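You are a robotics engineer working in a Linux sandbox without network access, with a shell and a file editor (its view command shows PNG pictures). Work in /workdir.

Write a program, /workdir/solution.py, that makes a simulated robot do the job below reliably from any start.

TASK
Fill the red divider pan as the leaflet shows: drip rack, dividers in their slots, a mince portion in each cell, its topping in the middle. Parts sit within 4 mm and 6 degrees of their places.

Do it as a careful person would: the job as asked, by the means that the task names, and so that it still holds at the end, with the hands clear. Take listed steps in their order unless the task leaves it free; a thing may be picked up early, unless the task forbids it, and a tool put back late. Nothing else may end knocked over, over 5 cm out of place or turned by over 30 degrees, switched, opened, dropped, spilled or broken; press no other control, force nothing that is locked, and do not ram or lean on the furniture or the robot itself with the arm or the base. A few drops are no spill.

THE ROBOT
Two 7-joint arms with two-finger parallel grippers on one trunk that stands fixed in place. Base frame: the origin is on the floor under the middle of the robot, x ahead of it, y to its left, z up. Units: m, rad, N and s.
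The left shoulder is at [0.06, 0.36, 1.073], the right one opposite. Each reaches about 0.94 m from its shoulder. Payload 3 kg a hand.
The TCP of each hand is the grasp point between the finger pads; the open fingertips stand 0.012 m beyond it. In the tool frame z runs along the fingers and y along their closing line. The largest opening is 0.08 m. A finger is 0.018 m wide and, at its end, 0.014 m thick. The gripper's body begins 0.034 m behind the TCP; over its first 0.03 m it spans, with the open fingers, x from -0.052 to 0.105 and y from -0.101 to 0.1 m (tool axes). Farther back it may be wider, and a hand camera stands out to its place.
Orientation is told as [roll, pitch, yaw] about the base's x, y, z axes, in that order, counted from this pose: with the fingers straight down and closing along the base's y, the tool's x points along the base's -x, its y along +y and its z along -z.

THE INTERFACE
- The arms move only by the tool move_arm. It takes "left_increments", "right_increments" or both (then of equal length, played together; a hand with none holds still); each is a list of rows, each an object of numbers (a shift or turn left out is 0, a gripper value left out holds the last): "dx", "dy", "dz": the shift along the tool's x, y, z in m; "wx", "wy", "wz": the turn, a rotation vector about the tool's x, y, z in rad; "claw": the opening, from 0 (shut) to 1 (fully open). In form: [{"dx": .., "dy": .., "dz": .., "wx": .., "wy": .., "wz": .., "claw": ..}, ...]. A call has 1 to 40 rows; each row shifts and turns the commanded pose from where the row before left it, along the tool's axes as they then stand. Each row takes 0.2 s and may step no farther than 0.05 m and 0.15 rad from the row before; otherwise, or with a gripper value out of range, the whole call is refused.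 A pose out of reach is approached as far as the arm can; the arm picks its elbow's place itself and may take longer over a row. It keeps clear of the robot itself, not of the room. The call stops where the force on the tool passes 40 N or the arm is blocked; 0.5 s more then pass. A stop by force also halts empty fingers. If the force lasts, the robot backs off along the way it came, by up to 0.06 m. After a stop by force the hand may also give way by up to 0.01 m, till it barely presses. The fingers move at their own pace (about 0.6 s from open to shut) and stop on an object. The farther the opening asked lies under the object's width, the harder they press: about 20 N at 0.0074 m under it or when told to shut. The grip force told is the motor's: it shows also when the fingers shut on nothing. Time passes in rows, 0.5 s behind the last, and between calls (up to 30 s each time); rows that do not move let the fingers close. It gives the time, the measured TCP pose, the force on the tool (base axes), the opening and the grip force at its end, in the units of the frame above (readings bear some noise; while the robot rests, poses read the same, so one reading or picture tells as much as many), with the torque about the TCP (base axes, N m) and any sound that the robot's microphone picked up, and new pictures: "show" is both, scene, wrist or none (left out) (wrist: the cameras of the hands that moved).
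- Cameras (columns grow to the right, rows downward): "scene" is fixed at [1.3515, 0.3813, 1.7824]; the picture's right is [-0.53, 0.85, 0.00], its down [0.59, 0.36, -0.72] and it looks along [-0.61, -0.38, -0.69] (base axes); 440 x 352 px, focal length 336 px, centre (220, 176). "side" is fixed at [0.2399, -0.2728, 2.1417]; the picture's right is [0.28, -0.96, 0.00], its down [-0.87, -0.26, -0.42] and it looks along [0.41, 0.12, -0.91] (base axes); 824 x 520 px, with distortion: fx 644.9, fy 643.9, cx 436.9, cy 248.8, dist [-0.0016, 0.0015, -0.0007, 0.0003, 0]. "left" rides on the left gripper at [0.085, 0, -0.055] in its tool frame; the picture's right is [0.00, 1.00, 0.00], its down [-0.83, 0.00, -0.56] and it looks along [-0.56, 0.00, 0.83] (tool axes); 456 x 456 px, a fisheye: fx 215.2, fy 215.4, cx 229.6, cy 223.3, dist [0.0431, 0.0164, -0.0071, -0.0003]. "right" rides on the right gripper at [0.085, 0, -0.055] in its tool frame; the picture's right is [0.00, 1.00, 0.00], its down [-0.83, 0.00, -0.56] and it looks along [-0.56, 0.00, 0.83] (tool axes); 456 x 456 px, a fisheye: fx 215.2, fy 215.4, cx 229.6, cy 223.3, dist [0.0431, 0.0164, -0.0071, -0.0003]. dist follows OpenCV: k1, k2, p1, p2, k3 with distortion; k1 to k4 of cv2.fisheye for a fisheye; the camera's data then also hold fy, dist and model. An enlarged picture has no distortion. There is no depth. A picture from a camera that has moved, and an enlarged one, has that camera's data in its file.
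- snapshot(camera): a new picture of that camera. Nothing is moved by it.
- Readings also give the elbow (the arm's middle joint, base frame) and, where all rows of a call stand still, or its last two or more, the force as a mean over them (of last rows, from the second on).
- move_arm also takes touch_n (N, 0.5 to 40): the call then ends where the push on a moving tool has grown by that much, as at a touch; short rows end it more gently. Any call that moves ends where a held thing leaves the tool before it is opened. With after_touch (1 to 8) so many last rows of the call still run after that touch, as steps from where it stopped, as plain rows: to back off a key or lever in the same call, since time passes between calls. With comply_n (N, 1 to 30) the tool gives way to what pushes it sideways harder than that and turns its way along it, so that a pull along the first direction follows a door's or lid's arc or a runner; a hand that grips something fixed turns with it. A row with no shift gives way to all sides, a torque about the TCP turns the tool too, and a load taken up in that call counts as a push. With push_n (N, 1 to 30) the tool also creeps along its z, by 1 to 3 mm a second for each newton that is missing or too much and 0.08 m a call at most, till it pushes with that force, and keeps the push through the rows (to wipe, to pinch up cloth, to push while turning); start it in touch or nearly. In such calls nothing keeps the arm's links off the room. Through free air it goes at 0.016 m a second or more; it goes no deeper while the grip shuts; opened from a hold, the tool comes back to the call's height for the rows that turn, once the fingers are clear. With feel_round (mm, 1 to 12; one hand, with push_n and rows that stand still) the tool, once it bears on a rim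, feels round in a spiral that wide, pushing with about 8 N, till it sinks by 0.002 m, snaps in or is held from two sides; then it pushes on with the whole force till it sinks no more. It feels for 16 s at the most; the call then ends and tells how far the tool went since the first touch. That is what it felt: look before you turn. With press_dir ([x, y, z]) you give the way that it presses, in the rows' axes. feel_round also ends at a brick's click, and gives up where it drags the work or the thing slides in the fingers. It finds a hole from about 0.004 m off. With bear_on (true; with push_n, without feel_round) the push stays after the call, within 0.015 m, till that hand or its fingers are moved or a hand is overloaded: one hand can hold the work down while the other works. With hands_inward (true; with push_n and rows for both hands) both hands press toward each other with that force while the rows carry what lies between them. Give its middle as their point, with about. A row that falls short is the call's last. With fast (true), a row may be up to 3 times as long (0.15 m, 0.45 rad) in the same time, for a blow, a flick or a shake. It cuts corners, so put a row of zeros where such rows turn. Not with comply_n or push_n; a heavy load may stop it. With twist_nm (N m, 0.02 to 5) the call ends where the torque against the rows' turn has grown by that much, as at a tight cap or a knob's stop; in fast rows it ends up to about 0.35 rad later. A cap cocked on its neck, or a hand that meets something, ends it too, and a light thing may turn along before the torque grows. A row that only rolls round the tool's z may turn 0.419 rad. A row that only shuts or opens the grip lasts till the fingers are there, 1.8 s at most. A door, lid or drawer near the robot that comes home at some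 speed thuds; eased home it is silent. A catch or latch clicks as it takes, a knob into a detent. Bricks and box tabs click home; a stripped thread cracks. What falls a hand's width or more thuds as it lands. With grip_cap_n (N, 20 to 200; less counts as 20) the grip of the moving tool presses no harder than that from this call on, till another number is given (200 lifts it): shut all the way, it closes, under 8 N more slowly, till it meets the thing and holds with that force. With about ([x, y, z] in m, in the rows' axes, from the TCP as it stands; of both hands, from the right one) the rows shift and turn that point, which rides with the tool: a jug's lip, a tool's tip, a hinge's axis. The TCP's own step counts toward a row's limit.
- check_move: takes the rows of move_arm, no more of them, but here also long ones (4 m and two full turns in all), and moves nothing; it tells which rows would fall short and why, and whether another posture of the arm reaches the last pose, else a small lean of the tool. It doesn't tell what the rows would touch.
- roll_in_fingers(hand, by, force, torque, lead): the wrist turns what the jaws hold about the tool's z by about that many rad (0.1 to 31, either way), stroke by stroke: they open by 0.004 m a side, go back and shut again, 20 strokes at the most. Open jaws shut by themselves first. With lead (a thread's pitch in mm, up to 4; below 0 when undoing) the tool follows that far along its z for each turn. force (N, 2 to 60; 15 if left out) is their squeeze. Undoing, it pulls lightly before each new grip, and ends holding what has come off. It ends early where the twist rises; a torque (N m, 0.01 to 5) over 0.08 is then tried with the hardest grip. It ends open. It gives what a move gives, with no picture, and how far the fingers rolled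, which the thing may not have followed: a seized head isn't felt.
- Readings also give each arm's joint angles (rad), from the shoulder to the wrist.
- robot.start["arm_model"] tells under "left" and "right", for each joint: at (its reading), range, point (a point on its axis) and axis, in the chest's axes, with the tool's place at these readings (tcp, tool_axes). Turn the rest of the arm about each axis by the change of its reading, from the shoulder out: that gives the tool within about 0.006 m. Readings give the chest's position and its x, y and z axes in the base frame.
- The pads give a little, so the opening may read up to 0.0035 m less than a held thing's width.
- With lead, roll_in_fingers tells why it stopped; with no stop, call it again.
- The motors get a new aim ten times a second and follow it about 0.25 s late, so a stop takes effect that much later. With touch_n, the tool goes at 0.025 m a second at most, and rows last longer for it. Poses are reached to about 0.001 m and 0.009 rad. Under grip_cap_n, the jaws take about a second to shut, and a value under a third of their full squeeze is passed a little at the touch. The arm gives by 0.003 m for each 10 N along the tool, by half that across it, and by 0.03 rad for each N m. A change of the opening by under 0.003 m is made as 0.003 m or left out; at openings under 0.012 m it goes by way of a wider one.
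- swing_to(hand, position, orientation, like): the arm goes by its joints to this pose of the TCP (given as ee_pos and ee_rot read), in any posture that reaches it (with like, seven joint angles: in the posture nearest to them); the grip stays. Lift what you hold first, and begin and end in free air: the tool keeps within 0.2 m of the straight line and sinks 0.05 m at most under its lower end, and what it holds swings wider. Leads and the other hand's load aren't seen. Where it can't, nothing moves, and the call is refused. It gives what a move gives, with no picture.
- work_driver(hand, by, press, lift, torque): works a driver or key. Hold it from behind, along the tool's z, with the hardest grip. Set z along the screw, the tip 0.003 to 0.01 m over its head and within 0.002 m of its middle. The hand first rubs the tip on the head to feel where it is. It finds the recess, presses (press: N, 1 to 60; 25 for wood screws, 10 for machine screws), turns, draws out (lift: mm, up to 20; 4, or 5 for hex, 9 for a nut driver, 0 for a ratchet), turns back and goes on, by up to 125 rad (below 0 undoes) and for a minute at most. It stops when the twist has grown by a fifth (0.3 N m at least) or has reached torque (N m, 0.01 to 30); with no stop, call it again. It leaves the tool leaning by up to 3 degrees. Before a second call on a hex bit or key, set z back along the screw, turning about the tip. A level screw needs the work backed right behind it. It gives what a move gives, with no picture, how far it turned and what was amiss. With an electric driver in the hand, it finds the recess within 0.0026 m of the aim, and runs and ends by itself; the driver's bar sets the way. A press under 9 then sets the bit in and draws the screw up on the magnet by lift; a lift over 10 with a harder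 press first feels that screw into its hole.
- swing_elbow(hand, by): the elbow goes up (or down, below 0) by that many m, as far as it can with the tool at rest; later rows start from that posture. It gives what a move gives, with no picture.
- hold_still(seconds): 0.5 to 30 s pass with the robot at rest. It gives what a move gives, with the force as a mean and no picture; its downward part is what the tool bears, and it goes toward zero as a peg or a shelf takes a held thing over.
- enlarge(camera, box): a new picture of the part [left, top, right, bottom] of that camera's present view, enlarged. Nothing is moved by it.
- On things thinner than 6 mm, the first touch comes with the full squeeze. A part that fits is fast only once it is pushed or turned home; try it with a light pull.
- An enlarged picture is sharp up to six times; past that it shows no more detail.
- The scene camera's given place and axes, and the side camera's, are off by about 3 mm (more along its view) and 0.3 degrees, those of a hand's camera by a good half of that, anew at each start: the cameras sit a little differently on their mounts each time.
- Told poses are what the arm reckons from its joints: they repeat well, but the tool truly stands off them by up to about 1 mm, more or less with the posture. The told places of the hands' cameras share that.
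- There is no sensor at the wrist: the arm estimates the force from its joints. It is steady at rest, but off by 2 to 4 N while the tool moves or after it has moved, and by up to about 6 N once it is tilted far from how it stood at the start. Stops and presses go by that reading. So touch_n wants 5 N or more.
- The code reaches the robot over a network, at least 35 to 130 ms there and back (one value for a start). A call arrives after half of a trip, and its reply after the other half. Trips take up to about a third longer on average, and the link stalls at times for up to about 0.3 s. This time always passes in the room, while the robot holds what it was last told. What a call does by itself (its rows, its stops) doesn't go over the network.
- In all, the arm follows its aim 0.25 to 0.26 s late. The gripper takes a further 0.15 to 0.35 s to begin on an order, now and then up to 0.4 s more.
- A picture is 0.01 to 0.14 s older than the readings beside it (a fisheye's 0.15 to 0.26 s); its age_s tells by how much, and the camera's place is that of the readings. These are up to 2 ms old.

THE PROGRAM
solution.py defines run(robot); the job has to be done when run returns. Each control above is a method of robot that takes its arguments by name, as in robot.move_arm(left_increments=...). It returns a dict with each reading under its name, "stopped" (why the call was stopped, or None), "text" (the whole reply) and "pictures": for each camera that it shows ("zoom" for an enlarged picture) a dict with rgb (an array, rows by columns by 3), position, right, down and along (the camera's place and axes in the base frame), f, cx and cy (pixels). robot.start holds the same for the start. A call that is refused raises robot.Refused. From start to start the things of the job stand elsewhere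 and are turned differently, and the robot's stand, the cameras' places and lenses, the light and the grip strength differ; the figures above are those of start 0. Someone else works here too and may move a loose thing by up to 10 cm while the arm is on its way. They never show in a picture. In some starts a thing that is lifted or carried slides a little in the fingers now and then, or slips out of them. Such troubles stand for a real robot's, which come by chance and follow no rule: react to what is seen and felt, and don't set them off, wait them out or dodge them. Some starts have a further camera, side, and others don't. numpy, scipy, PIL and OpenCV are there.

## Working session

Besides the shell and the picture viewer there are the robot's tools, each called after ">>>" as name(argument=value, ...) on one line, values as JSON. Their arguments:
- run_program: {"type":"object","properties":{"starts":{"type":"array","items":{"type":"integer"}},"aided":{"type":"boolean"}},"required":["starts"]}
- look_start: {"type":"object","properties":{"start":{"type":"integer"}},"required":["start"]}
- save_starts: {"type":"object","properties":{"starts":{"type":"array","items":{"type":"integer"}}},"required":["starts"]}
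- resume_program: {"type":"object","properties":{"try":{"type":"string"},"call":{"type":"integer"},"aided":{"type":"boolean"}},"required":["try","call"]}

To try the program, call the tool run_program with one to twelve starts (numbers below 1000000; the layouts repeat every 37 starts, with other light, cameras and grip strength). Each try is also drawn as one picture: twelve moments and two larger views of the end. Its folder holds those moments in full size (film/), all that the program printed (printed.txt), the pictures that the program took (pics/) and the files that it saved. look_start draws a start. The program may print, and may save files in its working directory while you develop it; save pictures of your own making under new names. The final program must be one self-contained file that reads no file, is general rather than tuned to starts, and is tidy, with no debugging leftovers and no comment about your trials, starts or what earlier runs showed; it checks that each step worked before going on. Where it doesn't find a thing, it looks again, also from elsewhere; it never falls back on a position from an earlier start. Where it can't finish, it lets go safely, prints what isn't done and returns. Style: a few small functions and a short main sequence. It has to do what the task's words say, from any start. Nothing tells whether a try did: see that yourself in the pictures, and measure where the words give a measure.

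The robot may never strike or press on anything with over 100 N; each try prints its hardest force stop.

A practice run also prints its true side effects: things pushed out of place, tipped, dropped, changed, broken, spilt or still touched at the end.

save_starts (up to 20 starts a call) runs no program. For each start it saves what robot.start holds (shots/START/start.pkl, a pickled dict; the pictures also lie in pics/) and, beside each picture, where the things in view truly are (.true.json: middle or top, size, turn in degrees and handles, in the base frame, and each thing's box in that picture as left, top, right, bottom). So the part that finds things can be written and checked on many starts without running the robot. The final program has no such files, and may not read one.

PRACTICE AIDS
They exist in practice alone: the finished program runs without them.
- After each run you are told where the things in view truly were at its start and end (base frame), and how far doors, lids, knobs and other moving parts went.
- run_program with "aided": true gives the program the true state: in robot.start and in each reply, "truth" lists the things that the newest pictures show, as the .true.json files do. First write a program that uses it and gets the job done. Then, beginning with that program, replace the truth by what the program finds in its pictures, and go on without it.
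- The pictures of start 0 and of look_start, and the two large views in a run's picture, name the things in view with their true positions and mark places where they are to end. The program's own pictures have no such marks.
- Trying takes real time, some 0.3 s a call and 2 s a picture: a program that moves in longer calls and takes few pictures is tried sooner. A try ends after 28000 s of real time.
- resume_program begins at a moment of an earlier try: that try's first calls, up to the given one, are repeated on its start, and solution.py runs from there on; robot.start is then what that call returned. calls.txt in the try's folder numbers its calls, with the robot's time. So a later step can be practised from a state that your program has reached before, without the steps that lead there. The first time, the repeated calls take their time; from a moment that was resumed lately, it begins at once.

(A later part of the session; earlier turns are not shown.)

```bash
cd /workdir; cat src/b_arm.py src/d_plan.py
```

```text
# ---------------------------------------------------------------- the arms

class Arm:
    REACH = 0.715  # from the shoulder to the wrist
    TWIST = 2.6  # the last joint's travel to either side

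    def __init__(self, robot, name, side):
        self.robot, self.name, self.side = robot, name, side
        self.shoulder = np.array([0.06, 0.36 * side, 1.073])
        self.home = frame(0.36, 0.48 * side, 1.2)
        self.reading, self.mount_errors = robot.start, []

    @property
    def pose(self):
        pose = frame(*self.reading[self.name + "_ee_pos"])
        pose[:3, :3] = Rotation.from_euler("xyz", self.reading[self.name + "_ee_rot"]).as_matrix()
        return pose

    @property
    def gap(self):
        return self.reading[self.name + "_finger_gap"]

    @property
    def squeeze(self):
        return self.reading[self.name + "_grasp_force"]

    def span(self, poses):
        """How far the wrist has to be from the shoulder for these poses of the hand."""
        up = poses[..., :3, 2]
        way = poses[..., :3, 3] + 0.207 * up - self.shoulder
        along = (way * up).sum(-1)
        return np.hypot(along, norm(way - along[..., None] * up, axis=-1) - 0.088)

    def twist(self, poses):
        """How far the last joint stands from the middle of its travel."""
        way = poses[..., :3, 3] + 0.207 * poses[..., :3, 2] - self.shoulder
        yaw = np.arctan2(poses[..., 1, 0] - poses[..., 0, 1], poses[..., 0, 0] + poses[..., 1, 1])
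        return wrapped(yaw - np.arctan2(way[..., 1], way[..., 0]) + self.side * np.pi / 4)

    def trespasses(self, poses):
        """Whether the hand in these poses comes too near to the other one at its home."""
        body = poses[..., :2, 3] + 0.1 * poses[..., :2, 2]
        return norm(body - self.home[:2, 3] * (1, -1), axis=-1) < 0.3

    def within_reach(self, pose):
        """The pose, drawn toward the shoulder as far as need be."""
        pose = pose.copy()
        while self.span(pose) > self.REACH:
            way = pose[:2, 3] - self.shoulder[:2]
            pose[:2, 3] -= way / norm(way) * MM
        return pose

    def path(self, goals, step):
        """Short steps from here through the goals that turn the hand the way its last joint allows."""
        poses = [self.pose]
        for goal in map(self.within_reach, goals):
            first, last = unframe(poses[-1]), unframe(goal)
            turn = self.twist(goal) - self.twist(poses[-1])
            way = np.r_[last[:5] - first[:5], turn + wrapped(last[5] - first[5] - turn)]
            count = int(max(norm(way[:3]), norm(way[3:]) * 0.3) / step) + 1
            poses += [self.within_reach(frame(*(first + way * (index + 1) / count))) for index in range(count)]
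        return np.array(poses)

    def send(self, rows, **options):
        """Play rows; False if the arm was stopped or fell short on the way."""
        for first in range(0, len(rows), 40):
            self.reading = self.robot.move_arm(**{self.name + "_increments": rows[first:first + 40]}, **options)
            if self.reading["stopped"] or self.name + " hand out of reach" in self.reading["text"]:
                return False
        return True

    def move(self, *goals, gap=None, step=0.035, **options):
        """Go through the poses in turn; False if the arm was stopped on the way."""
        poses, rows = self.path(goals, step), []
        for change in inv(poses[:-1]) @ poses[1:]:
            numbers = np.r_[change[:3, 3], Rotation.from_matrix(change[:3, :3]).as_rotvec()] * (-1, 1, -1, -1, 1, -1)
            rows.append(dict(zip(("dx", "dy", "dz", "wx", "wy", "wz"), numbers.tolist())))
        if gap is not None:
            rows[0]["claw"] = gap / 0.08
        return self.send(rows, **options)

    def hop(self, pose, height, **options):
        """Go up to that height, across and down to the pose; anew if the shoulder has wound up on the way."""
        for _ in range(2):
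            near = apart(pose, self.pose) < 0.03 and abs(self.twist(pose) - self.twist(self.pose)) < 0.3
            arrived = self.move(*(at_least(end, height) for end in (self.pose, pose) if not near), pose, **options)
            joints, high = self.reading[self.name + "_joint angles"], at_least(self.pose, 0.22)
            if abs(joints[0]) < 1.6:
                break
            self.move(high)
            with suppress(self.robot.Refused):
                self.reading = self.robot.swing_to(
                    hand=self.name, position=high[:3, 3].tolist(), like=[0, 0, 0, joints[3], 0, *joints[5:]],
                    orientation=Rotation.from_matrix(high[:3, :3]).as_euler("xyz").tolist())
        return arrived

    def settle(self, goal, touch):
        """Feel the way to the pose; False if something stays in the way."""
        for _ in range(4):
            before = self.pose
            if self.move(goal, touch_n=touch) or apart(self.pose, goal) < 0.0025:
                return True
            if apart(self.pose, before) < 0.0015:
                break
        return False

    def draw(self, motion):
        """Press down lightly from here, and keep pressing while the hand makes the motion."""
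        self.send([{}] * 3)
        press = dict(push_n=max(self.reading[self.name + "_wrist_force"][2] + 4, 1),
                     press_dir=(self.pose[2, :3] * (1, -1, 1)).tolist())
        self.send([{}] * 10, **press)
        self.move(motion @ self.pose, step=0.0017, **press)
        self.move(raised(self.pose, 0.03))

    def fingers(self, gap, **options):
        self.send([{"claw": float(np.clip(gap / 0.08, 0, 1))}], **options)

    def pinch(self, kind):
        """Shut the fingers on steel, or on food just far enough to bear it."""
        width, force = GRIPS[kind].width, GRIPS[kind].force
        if force is None:
            return self.fingers(0, grip_cap_n=200)
        asked = width - 0.0012 - force / 3300
        for _ in range(5):
            self.fingers(asked, grip_cap_n=20)
            self.reading = self.robot.hold_still(seconds=0.8)
            if self.squeeze > force or self.gap < width - 0.006:
                return
            asked -= min(force + 1.3 - self.squeeze, 4.5) / 3000
            self.fingers(self.gap + 0.005)

    def let_go(self, gap):
        self.fingers(gap)
        self.move(raised(self.pose, 0.012), touch_n=8)
        self.move(raised(self.pose, 0.04))

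    def take_from(self, other, grip):
        """Take over a divider from the other hand; the one that ends empty draws back. False if that is this one."""
        if self.move(grip @ frame(z=0.06), gap=0.024) and self.settle(grip, 8):
            self.pinch("divider")
        empty = other if self.has("divider") and self.gap < 0.005 else self
        empty.fingers(empty.gap + 0.02)
        empty.move(empty.pose @ frame(z=0.06))
        return empty is other

    def has(self, kind):
        return self.squeeze > 0.5 and self.gap > 0.5 * GRIPS[kind].width

    def view(self):
        """The last picture, with the camera's place set right by where the open fingers show."""
        view = View(self.reading["pictures"][self.name], self.pose, self.gap)
        if self.gap > 0.0797 and len(self.mount_errors) < 7:
            self.mount_errors.append(mount_error(view))
        view.eye -= self.pose[:3, :3] @ np.median(self.mount_errors or [np.zeros(3)], 0)
        return view

    def magnify(self, points):
        """The part of the last picture that shows these points, enlarged."""
        pixels = self.view().project(points)
        part = np.clip([*pixels.min(0) - 15, *pixels.max(0) + 15], 0, len(self.view().rgb)).astype(int).tolist()
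        return View(self.robot.enlarge(camera=self.name, box=part)["pictures"]["zoom"], self.pose, self.gap)

    def look(self):
        self.send([{}] * 5, show="wrist")
        return self.view()


# ---------------------------------------------------------------- planning grips

NO_WAY = 100  # the cost of a pose that is out of reach or blocked


def surface(parts):
    """Points all over the undersides and flanks of these parts."""
    points = []
    for part in parts:
        low, high = part[part[:, 2] == part[:, 2].min()], part[part[:, 2] == part[:, 2].max()]
        for share in (0, 0.15, 0.4, 0.7, 1):
            level = low + share * (high - low) if len(part) == 8 else part * (1, 1, share)
            xs, ys = (np.linspace(a, b, int((b - a) / 0.006) + 2) for a, b in zip(level.min(0)[:2], level.max(0)[:2]))
            flank = share > 0 and np.ptp(xs) > 0.023
            points += product(xs[[0, -1]] if flank else xs, ys, level[:1, 2])
    return np.array(points)


@lru_cache
def hand_points(gap):
    return surface(hand_parts(gap))


class Relief:
    """How high things stand on and around the board, on a grid of 1 mm."""
    CORNER, SIZE = np.array([0.3, -0.6]), (900, 1500)

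    def __init__(self, board, things):
        self.board = board
        heights = np.full(self.SIZE, COUNTER, np.float32)
        parts = [apply(board, box((-110, 110), (-420, 420), (0,)))]
        parts += [apply(board @ frame(x, y), box((-8, 8), (-58, 58), (12,))) for x, y in HOLDERS]
        parts += [part for thing in things for part in thing.parts()]
        for part in sorted(parts, key=lambda part: part[:, 2].max()):
            outline = cv2.convexHull(np.column_stack(self.cells(part)[::-1]).astype(np.int32))
            cv2.fillConvexPoly(heights, outline, part[:, 2].max())
        self.grown = np.stack([cv2.dilate(heights, cv2.getStructuringElement(cv2.MORPH_ELLIPSE, (2 * mm + 1,) * 2))
                               for mm in (0, 3, 7)])

    def cells(self, points):
        cells = np.clip(np.rint((points[..., :2] - self.CORNER) / MM), 0, np.subtract(self.SIZE, 1)).astype(int)
        return cells[..., 0], cells[..., 1]

    def overlap(self, points):
        """How far the points would have to rise to be clear of things by 0, by 3 and by 7 mm all round."""
        rows, columns = self.cells(points)
        return np.maximum((self.grown[:, rows, columns] - points[..., 2]).max(-1), 0)

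    def risk(self, points):
        """How deep the points reach behind and beside the board, where other kitchen things stand."""
        local = apply(inv(self.board), points[..., ::5, :])
        outside = np.maximum(local[..., 0] - BOARD_HALF[0], abs(local[..., 1]) - BOARD_HALF[1])
        return np.maximum(np.minimum(2 * (outside - 0.03), 0.2) - local[..., 2], 0).max(-1)


def leanings(tips, offsets=(0,)):
    """Poses of the hand with its fingertips this high, leaning more or less about the closing line."""
    return np.array([frame(0, y, tips + 0.0125 * np.cos(lean) + 0.009 * abs(np.sin(lean)), pitch=lean)
                     for y in offsets for lean in np.radians([0, 10, -10, 20, -20, 30, -30, 40, -40, 50, -50])])


def holds(kind):
    """The ways to hold a thing, as poses of the hand in its frame."""
    return leanings(GRIPS[kind].tips, GRIPS[kind].offsets)[:1 if kind == FALLEN else None]


UPENDED = holds("divider")[1]  # the hold in which a fallen divider ends
BY_END = frame(0.042, 0, 0.0245, pitch=np.pi / 2, yaw=np.pi)  # the other hand's hold on it meanwhile


def turns(kind):
    """The turns under which a thing looks the same."""
    return np.array([frame(yaw=yaw) for yaw in np.radians(range(0, 360, 15 if kind in TOPPINGS else 180))])


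def effort(arms, poses, rise):
    """For each arm, what it costs to come straight down by rise into these poses."""
    above = poses.copy()
    above[..., 2, 3] += rise
    lean, costs = np.arccos(np.clip(poses[..., 2, 2], -1, 1)), []
    flat_view = 40 * np.maximum(0.04 - poses[..., 2, :3] @ CAMERA[:3, 3], 0)
    for arm in arms:
        span, twist = np.maximum(arm.span(poses), arm.span(above)), abs(arm.twist(poses))
        beyond = (span > arm.REACH - 0.003) | (twist > arm.TWIST) | (lean > 0.9) | arm.trespasses(poses)
        costs.append(4 * lean ** 2 + 0.1 * twist ** 2 + 1900 * np.maximum(span - 0.675, 0) ** 2 + NO_WAY * beyond)
    return np.array(costs) + flat_view


def hindrance(poses, gap, relief):
    """What it costs that the hand in these poses comes near to things."""
    points = apply(poses, hand_points(gap))
    touching, close, near = relief.overlap(points)
    return NO_WAY * (touching > 0) + 1000 * touching + 2 * (close > 0) + (near > 0) + 30 * relief.risk(points)


def ways_to_take(arms, kind, pose, relief):
    """For each arm, hold and turn the cost, and for each hold and turn the hand's pose and opening."""
    poses, gaps = pose @ turns(kind) @ holds(kind)[:, None], GRIPS[kind].width + np.array([0.016, 0.007])
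    costs = np.array([hindrance(poses, gap, relief) + price for price, gap in enumerate(gaps)])
    propped = kind == FALLEN and pose[2, 2] < 1
    return effort(arms, poses, 0.035) + costs.min(0) + NO_WAY * propped, poses, gaps[costs.argmin(0)]


def ways_to_put(arms, kind, goal, relief, grips=None):
    """For each arm, hold and turn the cost, and the hand's poses, as low as it can go over the goal."""
    rolls = (0, 0.1, -0.1) if kind == "mince" else (0,)
    places = np.concatenate([goal @ frame(roll=roll) @ turns(kind) for roll in rolls])
    poses = places @ (holds(kind) if grips is None else grips)[:, None]
    points = apply(poses, hand_points(GRIPS[kind].width + 0.008)) - (0, 0, MM)
    _, drop, close = relief.overlap(points)
    poses[..., 2, 3] += drop
    cost = (200 if kind == "mince" else 500) * drop + (close > drop + MM) + 30 * relief.risk(points)
    cost += np.repeat(60 * np.abs(rolls), len(turns(kind)))
    return effort(arms, poses, np.maximum(BOARD + 0.068 - goal[2, 3] - drop, 0.01)) + cost, poses


def onward(arms, kind, goal, relief):
    """For each arm and hold, what it costs to put a thing at the goal. A fallen divider has to be upended first."""
    if kind == FALLEN:
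        return 30 + ways_to_put(arms, "divider", goal, relief, UPENDED[None])[0].min(2)
    return ways_to_put(arms, kind, goal, relief)[0].min(2)


def way_to_slide(arms, thing, motion, relief):
    """Arm and hand pose for pressing on a thing's top, a little behind its middle, and drawing it along; or None."""
    way = (motion @ thing.pose - thing.pose)[:3, 3] @ thing.pose[:3, :3]
    top = thing.pose @ frame(*np.clip(-0.15 * way[:2], -0.008, 0.008), SHAPES[thing.kind][0][:, 2].max())
    poses = frame(*top[:3, 3]) @ turns(TOPPINGS[0]) @ leanings(0)[:, None]
    costs = sum(effort(arms, ends, 0.01) + hindrance(ends, 0, relief) for ends in (poses, motion @ poses))
    best = np.unravel_index(costs.argmin(), costs.shape)
    return (arms[best[0]], poses[best[1:]]) if costs[best] < NO_WAY else None


def free(kind, places, relief, margin):
    """Whether such a thing would lie on the board at these places, and clear of others by that margin (0, 1 or 2)."""
    footprint = np.array(list(product(np.linspace(-1, 1, 13), np.linspace(-1, 1, 9), [1])))
    points = apply(places, footprint * (*SHAPES[kind][0].max(0)[:2] - 0.002, MM))
    on_board = (abs(apply(inv(relief.board), points)[..., :2]) < BOARD_HALF).all((-1, -2))
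    return on_board, relief.overlap(points)[margin] == 0


def stopovers(kind, relief):
    """Free places on the board, those first that lie nearest to both shoulders."""
    places = np.array([relief.board @ frame(x, y, yaw=yaw) for x, y, yaw in product(
        np.arange(-0.08, 0.09, 0.02), np.arange(-0.38, 0.39, 0.02), np.radians(range(0, 180, 30)))])
    places = places[np.logical_and(*free(kind, places, relief, 2))]
    return places[np.argsort(np.hypot(places[:, 0, 3] - 0.06, abs(places[:, 1, 3]) + 0.36))]


def route(arms, kind, pose, goal, relief):
    """The cost of getting a thing to its goal, and the stopover at which it had best be gripped anew, if any."""
    take, put = ways_to_take(arms, kind, pose, relief)[0].min(2), onward(arms, kind, goal, relief)
    routes, least = [((take + put).min(), None)], take.min() + put.min()
    for place in stopovers(kind, relief)[:200:5] if kind in FOOD and take.min() < NO_WAY else ():
        if min(cost for cost, _ in routes) < least + 8:
            break
        first = take + onward(arms, kind, place, relief)
        second = ways_to_take(arms, kind, place, relief)[0].min(2) + put
        routes.append((first.min() + second.min() + 6, place))
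    return min(routes, key=lambda option: option[0])


def best_shift(arms, thing, relief):
    """The slide after which a thing that can't be gripped lies best for a grip; never toward the counter's edge."""
    x, y, z, *_, yaw = unframe(thing.pose)
    lengths = (0.025, 0.045) if thing.kind in FOOD else (0.04, 0.065, 0.09, 0.115)
    options = []
    for angle, length in product(np.radians(range(0, 360, 30)), lengths):
        way = np.array([np.cos(angle), np.sin(angle)]) * length
        stages = ((0.3, max(z + 0.003, BOARD)), (0.6, max(z + 0.003, BOARD)), (1, BOARD))
        places = np.array([frame(*(x, y) + share * way, level, yaw=yaw) for share, level in stages])
        on_board, clear = free(thing.kind, places, relief, 0)
        if way[0] > -MM or x + 1.2 * way[0] > relief.board[0, 3] - BOARD_HALF[0] + 0.025:
            cost = ways_to_take(arms, thing.kind, places[-1], relief)[0].min() + 100 * way[0]
            options.append((cost + 40 * ~on_board[-1] + NO_WAY * (~clear).sum(), frame(*way * 1.2)))
    motions = (motion for _, motion in sorted(options, key=lambda option: option[0]))
    return next((motion for motion in motions if way_to_slide(arms, thing, motion, relief)), np.eye(4))


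def carriage(arm, kind, hold, end, relief, detours):
    """Poses that bring a held thing to above the end, low, and by the detour that crosses the fewest things."""
    load, ways = apply(inv(hold), surface(SHAPES[kind])), []
    for detour in detours:
        poses = arm.path([detour @ end, end], 0.025)
        poses[:, 2, 3] = COUNTER
        points = apply(poses, np.vstack([load, hand_points(round(arm.gap, 3))]))
        heights = COUNTER + np.maximum(relief.overlap(points)[2], relief.risk(points)) + 0.015
        heights[-1] = max(heights[-1], end[2, 3] + 0.008)
        poses[:, 2, 3] = np.maximum.reduce([np.pad(heights, 2, "edge")[k:k + len(heights)] for k in range(5)])
        below = relief.grown[0][relief.cells(points[:, :len(load)])]
        middles = apply(inv(relief.board), (poses @ inv(hold))[:, :3, 3])
        cost = 1 + 8 * (below > BOARD + 0.02).any(1) + 40 * (middles[:, 0] < -BOARD_HALF[0])
        ways.append((cost.sum() + 100 * (arm.span(detour @ end) > arm.REACH), poses))
    return min(ways, key=lambda way: way[0])[1]


ENTRIES = {  # the point (x, z) that a part is tipped about; then the tip, the shift and the height of each stage
    "rack": ((0, 0.008), [(0.35, 0, 0.085), (0.35, 0, 0.024), (0, 0, 0.02)]),
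    "divider": ((0.05, 0), [(0.26, -0.004, 0.064), (0.26, -0.004, 0.042), (0.085, 0.003, 0.042), (0, 0.003, 0.037)]),
}


def way_down(arm, kind, hold, aim, inward, relief):
    """The poses by which a held thing is lowered to the aim, the first of them still clear above it.

    Rack and dividers have little room, so they go in one side first. Mince comes down beside the rack's handle.
    """
    part, beside = aim @ inv(hold), inward @ aim
    if kind in ENTRIES:
        (x, z), stages = ENTRIES[kind]
        ways = np.array([[part @ frame(side * (x + shift), 0, z + height, pitch=side * tip) @ frame(-side * x, 0, -z)
                          for tip, shift, height in stages] for side in (1, -1)]) @ hold
        costs = effort([arm], ways, 0)[0] + hindrance(ways, GRIPS[kind].width, relief)
        return [*ways[costs.sum(1).argmin()], aim]
    clear = max(BOARD + 0.068 - part[2, 3], 0) if kind == "mince" else 0.002
    way = [raised(beside, clear), raised(aim, clear)] if apart(aim, beside) > MM else []
    return [raised(beside, arm.pose[2, 3] - beside[2, 3]), *way, aim]
```

```bash
cd /workdir; cat src/e_job.py
```

```text
# ---------------------------------------------------------------- keeping track of things

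Step = namedtuple("Step", "kind along height")  # where a part belongs, along the pan and above its underside
STEPS = ([Step("rack", 0.0, 0.004)] + [Step("divider", along, 0.0125) for along in SLOTS]
         + [Step("mince", along, 0.013) for along in CELLS]
         + [Step(kind, along, 0.0548) for kind, along in zip(TOPPINGS, CELLS)])
SEEN, CLEAR = 0.42, 0.55  # how well an outline has to fit for the thing to count as seen, and as seen for sure
SLACK = {  # how far a thing may be off where it is expected: when loose, in the hand and in the pan
    "rack": ((8, 8, 5, 3, 3, 4), (2, 1, 3, 2, 2, 1), (3, 3, 3, 2, 2, 2)),
    "divider": ((1.5, 3, 1, 0.3, 0.3, 2), None, (1.5, 1, 3, 0.3, 2, 1.5)),
    FALLEN: ((8, 8, 10, 12, 12, 8), None, None),
    "mince": ((4, 4, 3, 5, 5, 3), (0.1, 0.1, 3, 0.3, 1, 0.3), (4, 3, 0.2, 0.2, 0.2, 3)),
    **{name: ((4, 4, 3, 5, 5, 0.1), (1, 0.1, 1, 0.1, 3, 0.1), (4, 4, 0.3, 2, 2, 0.1)) for name in TOPPINGS},
}
LOOSE, HELD, PLACED = range(3)
AIMS = {"rack": 0.9, "divider": 0.9, "mince": 0.42}  # a part is corrected if it is off by more than this share
DODGES = np.array([(0, 0), (0, 1.5), (0, -1.5), (2, 0), (-2, 0), (0, 3), (0, -3)]) * MM  # tried where a part catches


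def alike(kind):
    return ("divider", FALLEN) if "divider" in kind else (kind,)


def nearest(views, pose):
    return sorted(views, key=lambda view: norm(view.eye - pose[:3, 3]))[:2]


class Kitchen:
    """What is known of the things on the counter, and the ways to look for them."""

    def __init__(self, robot):
        self.arms = [Arm(robot, "left", 1), Arm(robot, "right", -1)]
        self.busy = self.arms[0]
        self.board = self.pan = None
        self.loose, self.placed = [], {}

    def partner(self, arm):
        return self.arms[arm is self.arms[0]]

    def others(self, thing=None):
        return [other for other in (self.pan, *self.loose, *self.placed.values()) if other not in (None, thing)]

    def relief(self, without=None):
        return Relief(self.board, self.others(without))

    def missing(self, kind):
        """How many parts of this kind aren't accounted for."""
        kinds = alike(kind)
        return sum(step.kind in kinds for step in STEPS) - sum(thing.kind in kinds for thing in self.others())

    def place(self, step):
        """Where a part belongs; a topping half way between the middles of its cell and of its portion."""
        portion = STEPS[STEPS.index(step) - len(CELLS)]
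        x, y = self.offset(portion)[:2] / 2 if step.kind in TOPPINGS and portion in self.placed else (0, 0)
        return self.pan.pose @ frame(x, y + step.along, step.height)

    def offset(self, step):
        """How a placed part is shifted and turned from its place."""
        place, thing = self.place(step), self.placed[step]
        *_, roll, pitch, yaw = unframe(inv(place) @ thing.pose)
        shift = (thing.middle() - Thing(step.kind, place).middle()) @ place[:3, :3]
        return np.r_[shift, roll, pitch, 0 if step.kind in TOPPINGS else wrapped(yaw, np.pi)]

    def sits(self, step, share=1.0):
        """Whether a part lies within that share of the 4 mm and 6 degrees that are allowed."""
        return step in self.placed and max(norm(self.offset(step)[:2]) / 0.004, abs(self.offset(step)[2]) / 0.006,
                                           norm(self.offset(step)[3:]) / np.radians(6)) < share

    def park(self, arm):
        return any(apart(arm.pose, arm.home) < 0.02 or arm.hop(arm.home, 0.17) for _ in range(3))

    def travel(self, arm, pose, height=0.15, **options):
        """Go to the pose once the other arm is out of the way."""
        self.busy = arm
        return self.park(self.partner(arm)) and arm.hop(pose, height, **options)

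    def look_down(self, place, height, ways=8, holder=None):
        """A picture from as nearly that high above the place as an arm gets, turned in one of so many ways."""
        options = []
        for arm, way in product([holder] if holder else self.arms, range(ways)):
            wanted = place @ frame(z=height, yaw=2 * np.pi * way / ways) @ frame(pitch=0.3) @ inv(CAMERA)
            pose = arm.within_reach(wanted)
            cost = 2 * apart(pose, wanted) + 0.012 * abs(arm.twist(pose) - arm.twist(arm.pose))
            cost += 0.03 * (arm is not self.busy) + (abs(arm.twist(pose)) > 2.4 or arm.trespasses(pose))
            options.append((cost, arm, pose))
        _, arm, pose = min(options, key=lambda option: option[0])
        self.travel(arm, pose, max(height - 0.08, 0.15), gap=None if holder else 0.08)
        return arm.look()

    def fit(self, thing, pose, views, slack, reach, outlines=OUTLINES):
        others = self.others(thing)
        twins = [other for other in others if other.kind == thing.kind == "mince" and outlines is OUTLINES]
        return fit(outlines[thing.kind], pose, views, slack, reach, others, twins)

    def measure(self, thing, views, reach=0.005):
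        """Set a loose thing's pose right by the pictures; how well it then fits them."""
        pose, quality = self.fit(thing, thing.pose, views, SLACK[thing.kind][LOOSE], reach)
        fits = [(quality, quality, levelled(pose) if thing.kind == FALLEN else pose)]
        if thing.kind in FOOD:
            ways = rests(thing.kind, thing.pose, self.board)
            fits = fits if pose[2, 3] > min(way[2, 3] for way in ways) - 0.003 else []
            for way in ways:
                slack = (8, 8, 0.7, 0.5, 0.5, 8) if way[2, 2] > 0.999 else (8, 8, 2, 3, 3, 8)
                pose, quality = self.fit(thing, way, views, slack, reach)
                fits.append((quality + 0.08, quality, pose))
        _, quality, thing.pose = max(fits, key=lambda result: result[0])
        return quality

    def search(self, kind, views):
        """Add to the loose things those of this kind that are missing and show in the pictures."""
        rated, count = [], self.missing(kind)
        for likeness, pose in spot(kind, views, self.board[:2, 3], BOARD_HALF + 0.13)[:2 * count + 4]:
            thing = Thing(kind, pose)
            if not any(other.holds(thing.middle()) for other in self.others() if other.kind != "rack"):
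                quality = self.measure(thing, nearest(views, pose), 0.008)
                astray = abs(apply(inv(self.board), thing.middle()[None])[0, :2]) - BOARD_HALF - 0.03
                rated.append((likeness * quality - norm(astray.clip(0)), quality, thing))
        found = []
        for rating, quality, thing in sorted(rated, key=lambda entry: -entry[0]):
            sure = rating > 0.38 if kind == FALLEN else rating > 0.06 and quality > SEEN
            if sure and not any(other.holds(thing.middle()) for other in found):
                found.append(thing)
        self.loose += found[:count]

    def fit_pan(self, pose, views, reach, held=()):
        """The pan's pose by its rim and the dividers in it, and how well it fits."""
        slots = [SLOT_LINES[step.along] for step in self.placed if step.kind == "divider"]
        inside = [thing for thing in self.placed.values() if thing.kind != "divider"]
        slack = (reach / MM, reach / MM, 1, 0.2, 0.2, reach / MM / 2)
        return fit(slots + OUTLINES["pan"], pose, views, slack, reach, [*inside, *held])

    def locate_pan(self, views):
        """Find the pan, where it was or elsewhere. True if it is seen."""
        pose, quality = self.fit_pan(self.pan.pose, views, 0.006) if self.pan else (None, 0)
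        if quality < CLEAR:
            fits = [fit(OUTLINES["pan"], guess, nearest(views, guess), (8, 8, 1, 0.2, 0.2, 4))
                    for _, guess in spot("pan", views, self.board[:2, 3], BOARD_HALF + 0.08)[:3]]
            pose, quality = max(fits + [(pose, quality)], key=lambda result: result[1])
        if quality > SEEN:
            self.set_pan(pose)
        return quality > SEEN

    def set_pan(self, pose):
        """Note the pan's pose; what lies in it moves along."""
        x, y, *_, yaw = unframe(pose)
        before = unframe(self.pan.pose)[5] if self.pan else 0
        pose = frame(x, y, BOARD, yaw=before + wrapped(yaw - before, np.pi))
        for thing in self.placed.values():
            thing.pose = pose @ inv(self.pan.pose) @ thing.pose
        self.pan = Thing("pan", pose)

    def find_board(self):
        """True once the board shows in the hands' pictures, taken from other places if need be."""
        views = [arm.view() for arm in self.arms]
        for x in (0.55, 0.7, None):
            found = spot("board", views, (0.65, 0.1), (0.35, 0.7))
            if found and found[0][0] > 0.3:
                self.board = found[0][1]
                return True
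            views += [self.look_down(frame(x, y, BOARD), 0.36) for y in (0.4, -0.2) if x]
        return False

    def survey(self, aside=0.0):
        """Look over the whole board and note where the pan and all parts that aren't yet in it are."""
        places = sorted((0.32, 0.11, -0.11, -0.32), key=lambda y: -y * self.busy.side)
        views = [self.look_down(self.board @ frame(aside, y + aside), 0.3) for y in places]
        for _, pose in spot("board", views, self.board[:2, 3], BOARD_HALF + 0.1)[:1]:
            x, y, *_, yaw = unframe(fit(OUTLINES["board"], pose, views, (10, 10, 1, 0.2, 0.2, 2))[0])
            self.board = frame(x, y, BOARD, yaw=yaw)
        self.loose = []
        if not self.locate_pan(views):
            return
        dividers = [Thing("divider", self.board @ frame(x, y, yaw=np.pi / 2)) for x, y in HOLDERS]
        rated = {divider: self.measure(divider, nearest(views, divider.pose), 0.003) for divider in dividers}
        dividers.sort(key=rated.get, reverse=True)
        self.loose += [divider for divider in dividers[:self.missing("divider")] if rated[divider] > 0.47]
        for kind in ("rack", "mince", "green pepper", "orange pepper", "egg", "onion", FALLEN):
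            if self.missing(kind):
                self.search(kind, views)

    def inspect(self, step):
        """Look into the pan and note whether this part is at its place, and how it lies."""
        aside = -np.copysign(0.06, step.along) if step.kind == "divider" else 0
        views = [self.look_down(self.pan.pose @ frame(0, step.along + aside), 0.19, 4 if step.kind in FOOD else 2)]
        self.placed.pop(step, None)
        if self.locate_pan(views):
            thing = Thing(step.kind, self.place(step))
            shifts = (0, -0.006, 0.006) if step.kind in FOOD else (0,)
            fits = [self.fit(thing, thing.pose @ frame(x), views, SLACK[step.kind][PLACED],
                             0.008 if step.kind in FOOD else 0.004, IN_PAN) for x in shifts]
            thing.pose, quality = max(fits, key=lambda result: result[1])
            TRACE.append(quality)
            if quality > 0.5:
                self.placed[step] = thing


# ---------------------------------------------------------------- the job

class Cook(Kitchen):
    """Takes the parts and puts them into the pan."""

    def goal(self, step):
        """Where a part is to be let go: at its place, but mince far enough in to pass the rack's handles."""
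        if step.kind != "mince":
            return self.place(step)
        along = np.clip(step.along, *self.offset(STEPS[0])[1] + np.array([-0.0803, 0.0803]))
        return self.pan.pose @ frame(0, along, step.height)

    def slide(self, thing, motion):
        """Draw a thing along with the shut fingertips on its top."""
        arm, pose = way_to_slide(self.arms, thing, motion, self.relief(thing)) or (None, None)
        if arm and self.travel(arm, raised(pose, 0.005), gap=0):
            arm.draw(motion)

    def loosen(self, thing):
        """Slide a thing that is hemmed in or too far off to where it can be gripped. True if it is seen there."""
        if self.measure(thing, [self.look_down(frame(*thing.pose[:3, 3]), 0.19)]) < SEEN:
            return False
        motion = best_shift(self.arms, thing, self.relief(thing))
        self.slide(thing, motion)
        self.loose.remove(thing)
        self.search(thing.kind, [self.look_down(motion @ frame(*thing.pose[:3, 3]), 0.24)])
        return not self.missing(thing.kind)

    def centre(self, step):
        """Slide a portion that lies in its cell to the middle of it."""
        x, y, *_, yaw = self.offset(step)
        place = self.place(step)
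        self.slide(self.placed[step], place @ inv(place @ frame(x, y, yaw=yaw)))

    def approach(self, thing, goal):
        """Bring the open hand over the thing till a close look bears out where it is. Gives arm, hold and grip."""
        for _ in range(4):
            relief = self.relief(thing)
            costs, poses, gaps = ways_to_take(self.arms, thing.kind, thing.pose, relief)
            costs += onward(self.arms, thing.kind, goal, relief)[..., None]
            side, hold, turn = np.unravel_index(costs.argmin(), costs.shape)
            arm, grip, before = self.arms[side], poses[hold, turn], thing.pose
            if costs.min() > NO_WAY or not self.travel(arm, raised(grip, 0.045), gap=gaps[hold, turn]):
                break
            if self.measure(thing, [arm.look()]) < SEEN:
                break
            change = unframe(inv(before) @ thing.pose)
            if norm(change[:3]) < 0.007 and norm(change[3:]) < 0.15:
                return arm, holds(thing.kind)[hold], thing.pose @ inv(before) @ grip
        return None, None, None

    def take(self, thing, goal):
        """Grip the thing and lift it a little. Gives the arm and its hold, or None."""
        arm, hold, grip = self.approach(thing, goal)
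        if arm is None:
            return None
        kind, gap, up = thing.kind, arm.gap, frame(*thing.pose[:3, 2] * 0.02) @ grip
        if kind == FALLEN and top_side(arm.magnify(thing.parts()[0]), thing.pose) < 0:
            thing.pose = thing.pose @ frame(yaw=np.pi)
        arm.move(raised(up, arm.pose[2, 3] - up[2, 3]), up)
        if arm.settle(grip, 6):
            if kind == FALLEN:  # so thin that the fingertips have to touch the board
                arm.move(raised(arm.pose, -0.004), touch_n=6, step=0.0005)
            arm.pinch(kind)
            if arm.has(kind) and arm.gap < GRIPS[kind].width + 0.004:
                if any(not arm.has(kind) or arm.move(up) for _ in range(3)) and arm.has(kind):
                    return self.upend(arm, thing) if kind == FALLEN else (arm, hold)
        arm.let_go(gap)
        return None

    def upend(self, arm, thing):
        """Pass a divider that is held by its edges to the other hand, and take it back by its faces.

        Gives the arm and its hold; if it goes wrong, None, and the divider is laid down again.
        """
        other, quarter = self.partner(arm), -arm.side * np.pi / 2
        meeting = frame(0.66, 0, 1.12, roll=quarter / 2, yaw=quarter)
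        top = np.sign(arm.pose[:3, 1] @ thing.pose[:3, 1])
        crosswise = meeting @ frame(z=-0.0115, roll=-top * np.pi / 2) @ frame(z=-0.0245)
        if (self.travel(arm, meeting) and other.take_from(arm, crosswise @ BY_END)
                and other.move(meeting @ inv(UPENDED) @ BY_END) and arm.take_from(other, meeting) and self.park(other)):
            thing.kind = "divider"
            return arm, UPENDED
        for holder in self.arms:
            if holder.has("divider"):
                self.set_down(holder, stopovers(FALLEN, self.relief(thing))[0])
        return None

    def set_down(self, arm, place):
        """Lower whatever the hand holds till it touches, and let it go."""
        self.travel(arm, raised(place, 0.13), 0.2)
        arm.settle(raised(place, 0.012), 6)
        arm.let_go(0.08)

    def put(self, arm, thing, hold, step, stopover=None):
        """Carry the thing to its place, or to the stopover, and let it go there. False if it is lost on the way."""
        kind, into_pan = thing.kind, stopover is None

        def release():
            costs, poses = ways_to_put([arm], kind, self.goal(step) if into_pan else stopover, relief, hold[None])
            return poses[0, costs.argmin()]

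        def shift(x, y):
            return self.pan.pose @ frame(x, y) @ inv(self.pan.pose)

        inward = -np.copysign(0.004, step.along) if into_pan and abs(step.along) > 0.07 else 0
        dodges = list(DODGES)
        for attempt in range(10):
            relief = self.relief(thing)
            aim = release()
            detours = [shift(x, 0) for x in ((0, 0.115, -0.115) if into_pan and not attempt else (0,))]
            if arm.move(*carriage(arm, kind, hold, shift(0, inward) @ aim, relief, detours)) and arm.has(kind):
                view = arm.look()
                hold = self.measure_held(arm, thing, hold, view)
                steady = not into_pan or self.check_pan(arm, thing, view, may_search=attempt < 4)
                if steady and norm((release() - aim)[:2, 3]) < 0.005:
                    aim = shift(*dodges.pop(0)) @ release()
                    if self.lower(arm, kind, way_down(arm, kind, hold, aim, shift(0, inward), relief)) or not dodges:
                        break
            if not arm.has(kind):
                break
        held = arm.has(kind)
        arm.let_go(GRIPS[kind].width + 0.008)
        return held

    def lower(self, arm, kind, way):
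        """Feel the way down with the held thing. False if it catches; one that has slid in the grip lands early."""
        arm.move(way[0])
        down = all(arm.settle(pose, 6 if kind in FOOD else 8) and arm.has(kind) for pose in way[1:])
        return down or kind != "mince" and apart(arm.pose, way[-1]) < 0.014

    def measure_held(self, arm, thing, hold, view):
        """The hold as the picture shows it, since things slide in the fingers."""
        thing.pose, slack = arm.pose @ inv(hold), SLACK[thing.kind][HELD]
        if slack:
            pose, quality = self.fit(thing, thing.pose, [view], slack, 0.004)
            TRACE.append(quality)
            thing.pose = pose if quality > SEEN else thing.pose
        return inv(thing.pose) @ arm.pose

    def check_pan(self, arm, thing, view, may_search):
        """True if the pan is about where it was; else it is looked for from higher up."""
        pose, quality = self.fit_pan(self.pan.pose, [view], 0.003, [thing])
        TRACE.append(quality)
        steep = view.eye[2] > BOARD + 0.115
        if quality > CLEAR and apart(pose, self.pan.pose) < (0.004 if steep else 0.007):
            self.set_pan(pose if steep else self.pan.pose)
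        elif may_search:
            self.locate_pan([self.look_down(self.pan.pose, 0.3, holder=arm)])
            return False
        return True

    def fetch(self, step):
        """Bring the handiest part of this kind to its place, or one move nearer to it. False if that goes wrong."""
        goal = self.goal(step)
        routes = [(*route(self.arms, thing.kind, thing.pose, goal, self.relief(thing)), thing)
                  for thing in self.loose if thing.kind in alike(step.kind)]
        if not routes:
            return False
        cost, stopover, thing = min(routes, key=lambda option: option[0] + 20 * apart(option[2].pose, goal))
        if cost > NO_WAY:
            return thing.kind in (*FOOD, FALLEN) and self.loosen(thing)
        taken = self.take(thing, goal if stopover is None else stopover)
        if not taken:
            return False
        if self.put(taken[0], thing, taken[1], step, stopover) and stopover is not None:
            thing.pose = stopover
            return True
        self.loose.remove(thing)
        self.inspect(step)
        return step in self.placed

    def fill(self, step):
        """See a part into its place, with new looks and new tries if it is moved, lost or lands badly.

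        While a lost part isn't found, no other one is fetched, for it may lie in the way.
        """
        corrections, unseen = 0, self.missing(step.kind)
        for attempt in range(10):
            if step in self.placed:
                if self.sits(step, AIMS.get(step.kind, 0.65) + 0.12 * corrections) or corrections == 3:
                    break
                corrections += 1
                if step.kind == "mince":
                    self.centre(step)
                    self.inspect(step)
                    continue
                self.loose.append(self.placed.pop(step))
            if self.missing(step.kind) > unseen or not self.fetch(step):
                self.survey((0, 0.03, -0.03)[attempt % 3])
                if self.missing(step.kind):
                    self.inspect(step)
        return self.sits(step, 2)


def run(robot):
    cook = Cook(robot)
    try:
        for aside in (0, -0.04, 0.04) if cook.find_board() else ():
            cook.survey(aside)
            if cook.pan and not any(cook.missing(step.kind) for step in STEPS):
                break
        if cook.pan and all(cook.fill(step) for step in STEPS):
            for step in STEPS[-len(TOPPINGS):-1]:
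                cook.inspect(step)
                if not cook.sits(step, 0.9):
                    cook.fill(step)
    except robot.Refused as refusal:
        print("A move was refused:", refusal)
    for arm in cook.arms:
        cook.park(arm)
    for step in STEPS:
        if not cook.sits(step):
            print(f"Not done: the {step.kind} at {step.along / MM:+.0f} mm along the pan isn't at its place")
```

```bash
cd /workdir; ls runs | tail -30; cat dev/dropper.py; cat dev/vt.py; cat dev/logs.py; cat dev/build.sh; cat dev/spy.py
```

```text
023_start41
023_start57
023_start61
023_start62
023_start63
023_start64
023_start66
023_start67
023_start69
023_start70
023_start71
023_start72
024_start57
025_start57
026_start67
027_start69
028_start63
029_start69
030_start69
031_start69
032_start73
032_start74
032_start75
032_start76
032_start77
032_start78
032_start79
032_start80
032_start81
032_start82


# practice only: open the fingers part way along some carries, to rehearse the recoveries
DROP_RNG = []; DROPPED = []
plain_carriage = carriage
def carriage(arm, kind, hold, end, relief, detours):
    poses = plain_carriage(arm, kind, hold, end, relief, detours)
    if not DROP_RNG: DROP_RNG.append(np.random.default_rng(int(arm.robot.start['left_ee_pos'][0] * 1e4) + int(arm.robot.start['right_ee_pos'][0] * 1e6)))
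    rng = DROP_RNG[0]; group = 'top' if kind in TOPPINGS else kind
    if apart(arm.pose, end) > 0.09 and DROPPED.count(group) < DROP_MAX.get(group, 0) and rng.random() < DROP_P[group]:
        DROPPED.append(group); n = 1 + int(rng.random() ** 1.3 * len(poses))
        if arm.move(*poses[:n]):
            gap = arm.gap; note('DROPPING', kind, n, len(poses), (apply(inv(relief.board), (arm.pose @ inv(hold))[None, :3, 3])[0] / MM).round())
            arm.fingers(gap + 0.006); arm.fingers(max(gap - 0.003, 0))
            return [arm.pose]
    return poses
import sys,time; sys.path.insert(0,'/workdir/dev')
import numpy as np
np.set_printoptions(precision=2,suppress=True,linewidth=200)
from logs import *
for f in ('src/a_geom.py','src/b_arm.py','src/c_vision.py','src/d_plan.py','src/e_job.py','dev/aidlib.py'): exec(open('/workdir/'+f).read())
RUNS=['011_start0','011_start1','011_start3']+['012_start%d'%s for s in (2,4,7,9,12,14,15,17,21,27,31,36)]
def mkview(e,shift=None):
    v=View(e['pic'],e['pose'],e['gap'])
    if shift is not None: v.eye=v.eye+e['pose'][:3,:3]@shift
    return v
def truths(e): return [Thing(NAMES[t['name']],true_pose(t,e['board'])) for t in e['truth'] if t['name'] in NAMES]
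def draw(view,n=1,sc=3,pad=25,size=None,text='',gamma=.75):
    tr=[t for t in TRACE if t[0] is view][-n:]
    if not tr: return np.zeros((50,50,3),np.uint8)
    uv=np.vstack([view.project(t[1]) for t in tr]); lo=np.maximum(uv.min(0)-pad,0).astype(int); hi=np.minimum(uv.max(0)+pad,455).astype(int)
    if size:
        c=(lo+hi)//2; h=max(hi-lo)//2; lo=np.maximum(c-h,0); hi=np.minimum(c+h,455); sc=size/max(hi-lo)
    im=cv2.resize(view.lens['rgb'][lo[1]:hi[1],lo[0]:hi[0]],None,fx=sc,fy=sc,interpolation=cv2.INTER_CUBIC); im=(255*(im/255.)**gamma).astype(np.uint8)
    for t in tr:
        a=(view.project(t[1])+.5-lo)*sc; b=(view.project(t[1]+t[2]*t[3][:,None])+.5-lo)*sc
        for p,q,c in zip(a,b,t[4]):
            cv2.circle(im,tuple(np.int32(p)),1,(0,255,255) if c>.3 else (0,90,255) if c>.08 else (255,0,255),-1)
            if c>.08: cv2.line(im,tuple(np.int32(p)),tuple(np.int32(q)),(255,255,255),1)
    return tag(im,text)
def err(P,Q,kind):
    o=unframe(inv(Q)@P); o[5]=0 if kind in TOPPINGS else wrapped(o[5],np.pi)
    c=np.array([[0,0,HEIGHT.get(kind,.011)/2]])
    return np.r_[(apply(inv(Q)@P,c)-c)[0]/MM,np.degrees(o[3:])]
import common
def startview(s,arm):
    st=common.start(s); P=frame(*st[arm+'_ee_pos']); P[:3,:3]=Rotation.from_euler('xyz',st[arm+'_ee_rot']).as_matrix()
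    return View(st['pictures'][arm],P,st[arm+'_finger_gap'])
def calib(v):
    keep=v.fingers; v.fingers=v.fingers[4:]
    P,q=fit(FINGERS,v.hand,[v],(2,2,2,.01,.01,.01),.003); v.fingers=keep
    return -(inv(v.hand)@P)[:3,3],q
def load(r):
    L=log(r); sh={}
    if 'shift' in L[0]: return L
    for arm in ('left','right'):
        vs=[startview(int(r[9:]),arm)]+[mkview(e) for e in L if e['arm']==arm and e['label']=='survey'][:2]
        sh[arm]=np.median([calib(v)[0] for v in vs],0)
    for e in L: e['shift']=sh[e['arm']]
    return L
def V(e): return mkview(e,e['shift'])
def nearest(e,kind,P=None):
    c=[t for t in truths(e) if t.kind==kind]
    return min(c,key=lambda t:0 if P is None else norm(t.pose[:3,3]-P[:3,3])) if c else None
import pickle,glob,cv2,numpy as np
def log(run):
    f=glob.glob(f'/workdir/runs/{run}/log.pk?')[0]
    if f.endswith('l'): L=pickle.load(open(f,'rb'))
    else:
        L=[]; h=open(f,'rb')
        while h.peek(1): L.append(pickle.load(h))
    for e in L:
        e['pic']['rgb']=cv2.imdecode(e['pic']['rgb'],1)
    return L
def sheet(ims,cols,out='/workdir/out/a.png',sc=1):
    ims=[cv2.resize(np.ascontiguousarray(i),None,fx=sc,fy=sc,interpolation=cv2.INTER_CUBIC if sc>1 else cv2.INTER_AREA) for i in ims]
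    h,w=max(i.shape[0] for i in ims),max(i.shape[1] for i in ims)
    ims=[np.pad(i,((0,h-i.shape[0]),(0,w-i.shape[1]),(0,0))) for i in ims]
    while len(ims)%cols: ims.append(np.zeros_like(ims[0]))
    cv2.imwrite(out,np.vstack([np.hstack(ims[i:i+cols]) for i in range(0,len(ims),cols)])[:,:,::-1])
def tag(im,t):
    im=im.copy(); cv2.putText(im,t,(3,14),0,.45,(255,255,0),1); return im
if __name__=='__main__':
    import sys
    L=log(sys.argv[1])
    if len(sys.argv)==2: print(' '.join(f"{i}:{e['label']}-{(e['kind'] or '')[:3]}" for i,e in enumerate(L)))
    else: sheet([tag(L[int(i)]['pic']['rgb'][30:380],f"{i} {L[int(i)]['label']} {L[int(i)]['kind']}") for i in sys.argv[2:]],4)
#!/bin/bash
cd /workdir
S="src/a_geom.py src/c_vision.py src/b_arm.py src/d_plan.py src/e_job.py"
if [ "$1" = dev ]; then cat $S dev/aidlib.py dev/spy.py > solution.py
elif [ "$1" = drop ]; then cat $S dev/aidlib.py dev/spy.py dev/dropper.py > solution.py; echo "$2" >> solution.py
else cat $S | grep -v TRACE > solution.py; fi
python -c "import solution" && rm -rf __pycache__


import pickle, time
LOG = []; KITCHEN = []; LAST = {}
def note(*a):
    t = max(arm.reading['time_s'] for arm in KITCHEN[0].arms)
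    print(f'{t:.0f}', *[np.round(x, 2).tolist() if isinstance(x, (np.ndarray, float, np.floating)) else x for x in a], file=open('notes.txt', 'a'))
def things_of(r):
    t = r.get('truth') or []
    return t['things'] if isinstance(t, dict) else t
def versus(thing):
    k = KITCHEN[0]; c = [t for T in LAST.values() for t in T if NAMES.get(t['name']) in alike(thing.kind)]
    if not c: return ''
    mid = apply(thing.pose, np.array([[0, 0, HEIGHT.get(thing.kind, .002 if thing.kind == FALLEN else .011) / 2]]))[0]
    t = min(c, key=lambda t: norm(t['centre'] - mid)); x = unframe(thing.pose)
    yaw = 0 if thing.kind in TOPPINGS else np.degrees(wrapped(x[5] - unframe(true_pose(t, k.board))[5], np.pi))
    return f"err{((mid - t['centre']) / MM).round(1).tolist()} tilt {np.degrees(norm(x[3:5])):.0f}/{t['tilt']} yaw {yaw:.1f}"
def spy(cls, name):
    def deco(f):
        old = getattr(cls, name)
        setattr(cls, name, lambda self, *a, **k: f(old, self, *a, **k))
    return deco
@spy(Kitchen, '__init__')
def _(old, self, robot): old(self, robot); KITCHEN.append(self)
@spy(Arm, 'view')
def _(old, self):
    v = old(self); k = KITCHEN[0]; T = things_of(self.reading); f = __import__('sys')._getframe(2); chain = []
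    while f and len(chain) < 12: chain.append(f.f_code.co_name); f = f.f_back
    label = next((c for c in chain if c in ('survey', 'inspect', 'approach', 'put', 'find_board', 'check_pan', 'fetch')), chain[0])
    if label != 'survey': LAST.clear()
    LAST[len(LOG) % 4] = T; p = v.lens; TRACE.clear()
    LOG.append(dict(label=label, kind=getattr(k, 'now', None), pic=dict(p, rgb=cv2.imencode('.png', p['rgb'])[1]), truth=T, arm=self.name, pose=self.pose, gap=self.gap,
                    shift=self.pose[:3, :3].T @ (v.eye - p['position']), things=[(t.kind, t.pose) for t in k.others()], board=k.board, placed={tuple(s): t.pose for s, t in k.placed.items()}, t=self.reading['time_s']))
    pickle.dump(LOG[-1], open('log.pks', 'ab')); LOG[-1] = None
    return v
@spy(Arm, 'send')
def _(old, self, rows, **o):
    r = old(self, rows, **o)
    if not r: note('STOP', str(self.reading['stopped'] or [v for k, v in self.reading.items() if 'reach' in k]).split('hand):')[-1][:34 if self.reading['stopped'] else 150], self.pose[:3, 3] * 1000, self.gap * 1000, self.squeeze)
    if not r: print(self.reading['time_s'], rows[0], o, self.reading['stopped'], file=open('stops.txt', 'a'))
    if self.reading.get('sound'): note('SOUND', self.reading['sound'])
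    return r
@spy(Arm, 'pinch')
def _(old, self, kind): old(self, kind); note('pinch', self.name, self.gap * 1000, self.squeeze, 'lean', np.degrees(unframe(self.pose)[3:]).round())
@spy(Kitchen, 'survey')
def _(old, self, *a):
    old(self, *a); note('SURVEY', len(LOG) - 1, 'missing', [s.kind for s in STEPS if self.missing(s.kind)])
    for t in self.others():
        v = versus(t)
        if t not in self.placed.values() and v and (norm(eval(v[3:v.index(']') + 1])) > 3.5 or abs(eval(v.split()[-3].replace('/', '-'))) > 5): note('  ', t.kind, v)
@spy(Kitchen, 'measure')
def _(old, self, thing, views, *a):
    q = old(self, thing, views, *a)
    if not a: note('pre', len(LOG) - 1, thing.kind, q, versus(thing))
    return q
def lastq(): return round(TRACE[-1], 2) if TRACE and np.isscalar(TRACE[-1]) else None
@spy(Cook, 'measure_held')
def _(old, self, arm, thing, hold, view):
    h = old(self, arm, thing, hold, view); d = unframe(hold @ inv(h)); note('held', len(LOG) - 1, lastq(), (d[:3] / MM).round(1), np.degrees(d[3:]).round(), versus(thing)); return h
@spy(Cook, 'check_pan')
def _(old, self, *a, **k):
    b = self.pan.pose; r = old(self, *a, **k)
    note('pan' if r and apart(b, self.pan.pose) < .0025 else 'PAN', r, lastq(), (self.pan.pose - b)[:2, 3] / MM, versus(self.pan))
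    return r
@spy(Kitchen, 'inspect')
def _(old, self, s):
    old(self, s); q = lastq()
    c = [t for T in LAST.values() for t in T]; tr = ''
    pan = [t for t in c if NAMES.get(t['name']) == 'pan']; mine = [t for t in c if NAMES.get(t['name']) == s.kind]
    if pan and mine:
        P = max(true_pose(pan[0], self.board) @ turns('mince'), key=lambda P: np.trace(P.T @ self.pan.pose)) @ frame(0, s.along, s.height + HEIGHT.get(s.kind, .011) / 2)
        t = min(mine, key=lambda t: norm(t['centre'] - P[:3, 3])); tr = f"true {(apply(inv(P), np.array([t['centre']]))[0] / MM).round(1).tolist()} {t['tilt']} {wrapped(t['yaw'] - pan[0]['yaw'], 90) * (s.kind not in TOPPINGS):.0f}"
    note('PUT' if self.sits(s, .6) else 'BAD', len(LOG) - 1, s.kind, round(s.along * 1000), q, *([(self.offset(s)[:3] / MM).round(1), np.degrees(self.offset(s)[3:]).round()] if s in self.placed else ['unseen']), tr)
@spy(Cook, 'fill')
def _(old, self, step): self.now = step.kind; return old(self, step)
@spy(Cook, 'slide')
def _(old, self, thing, motion): note('SLIDE', thing.kind, (motion @ thing.pose - thing.pose)[:2, 3] / MM); old(self, thing, motion)
@spy(Cook, 'lower')
def _(old, self, arm, kind, way):
    r = old(self, arm, kind, way)
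    if not r: note('BLOCKED', kind, (arm.pose - way[-1])[:3, 3] / MM)
    return r
@spy(Cook, 'put')
def _(old, self, arm, thing, hold, step, stopover=None):
    r = old(self, arm, thing, hold, step, stopover)
    if not r or stopover is not None: note('LOST' if not r else 'RELAY', thing.kind)
    return r
@spy(Arm, 'take_from')
def _(old, self, other, grip):
    r = old(self, other, grip); note('TAKE_FROM', r, self.name)
    return r
@spy(Arm, 'hop')
def _(old, self, *a, **k):
    t = self.reading['time_s']; r = old(self, *a, **k); j = self.reading[self.name + '_joint angles']
    if abs(j[0]) > 1.2 or not r: note('HOP', r, self.name, j)
    return r
plain_top = top_side
def top_side(view, pose):
    r = plain_top(view, pose); note('TOP', r, (np.array(TRACE[-4:]) / MM).round(2), {k: v for k, v in view.lens.items() if k in ('f', 'fy', 'cx', 'cy', 'model', 'dist')}, view.rgb.shape)
    pickle.dump((view.lens, view.hand, view.gap, pose), open('zoom%d.pkl' % len(LOG), 'wb')); return r
plain_run = run
def run(robot):
    try: plain_run(robot)
    finally: note('cpu', time.process_time(), __import__('resource').getrusage(0).ru_maxrss // 1000)
```

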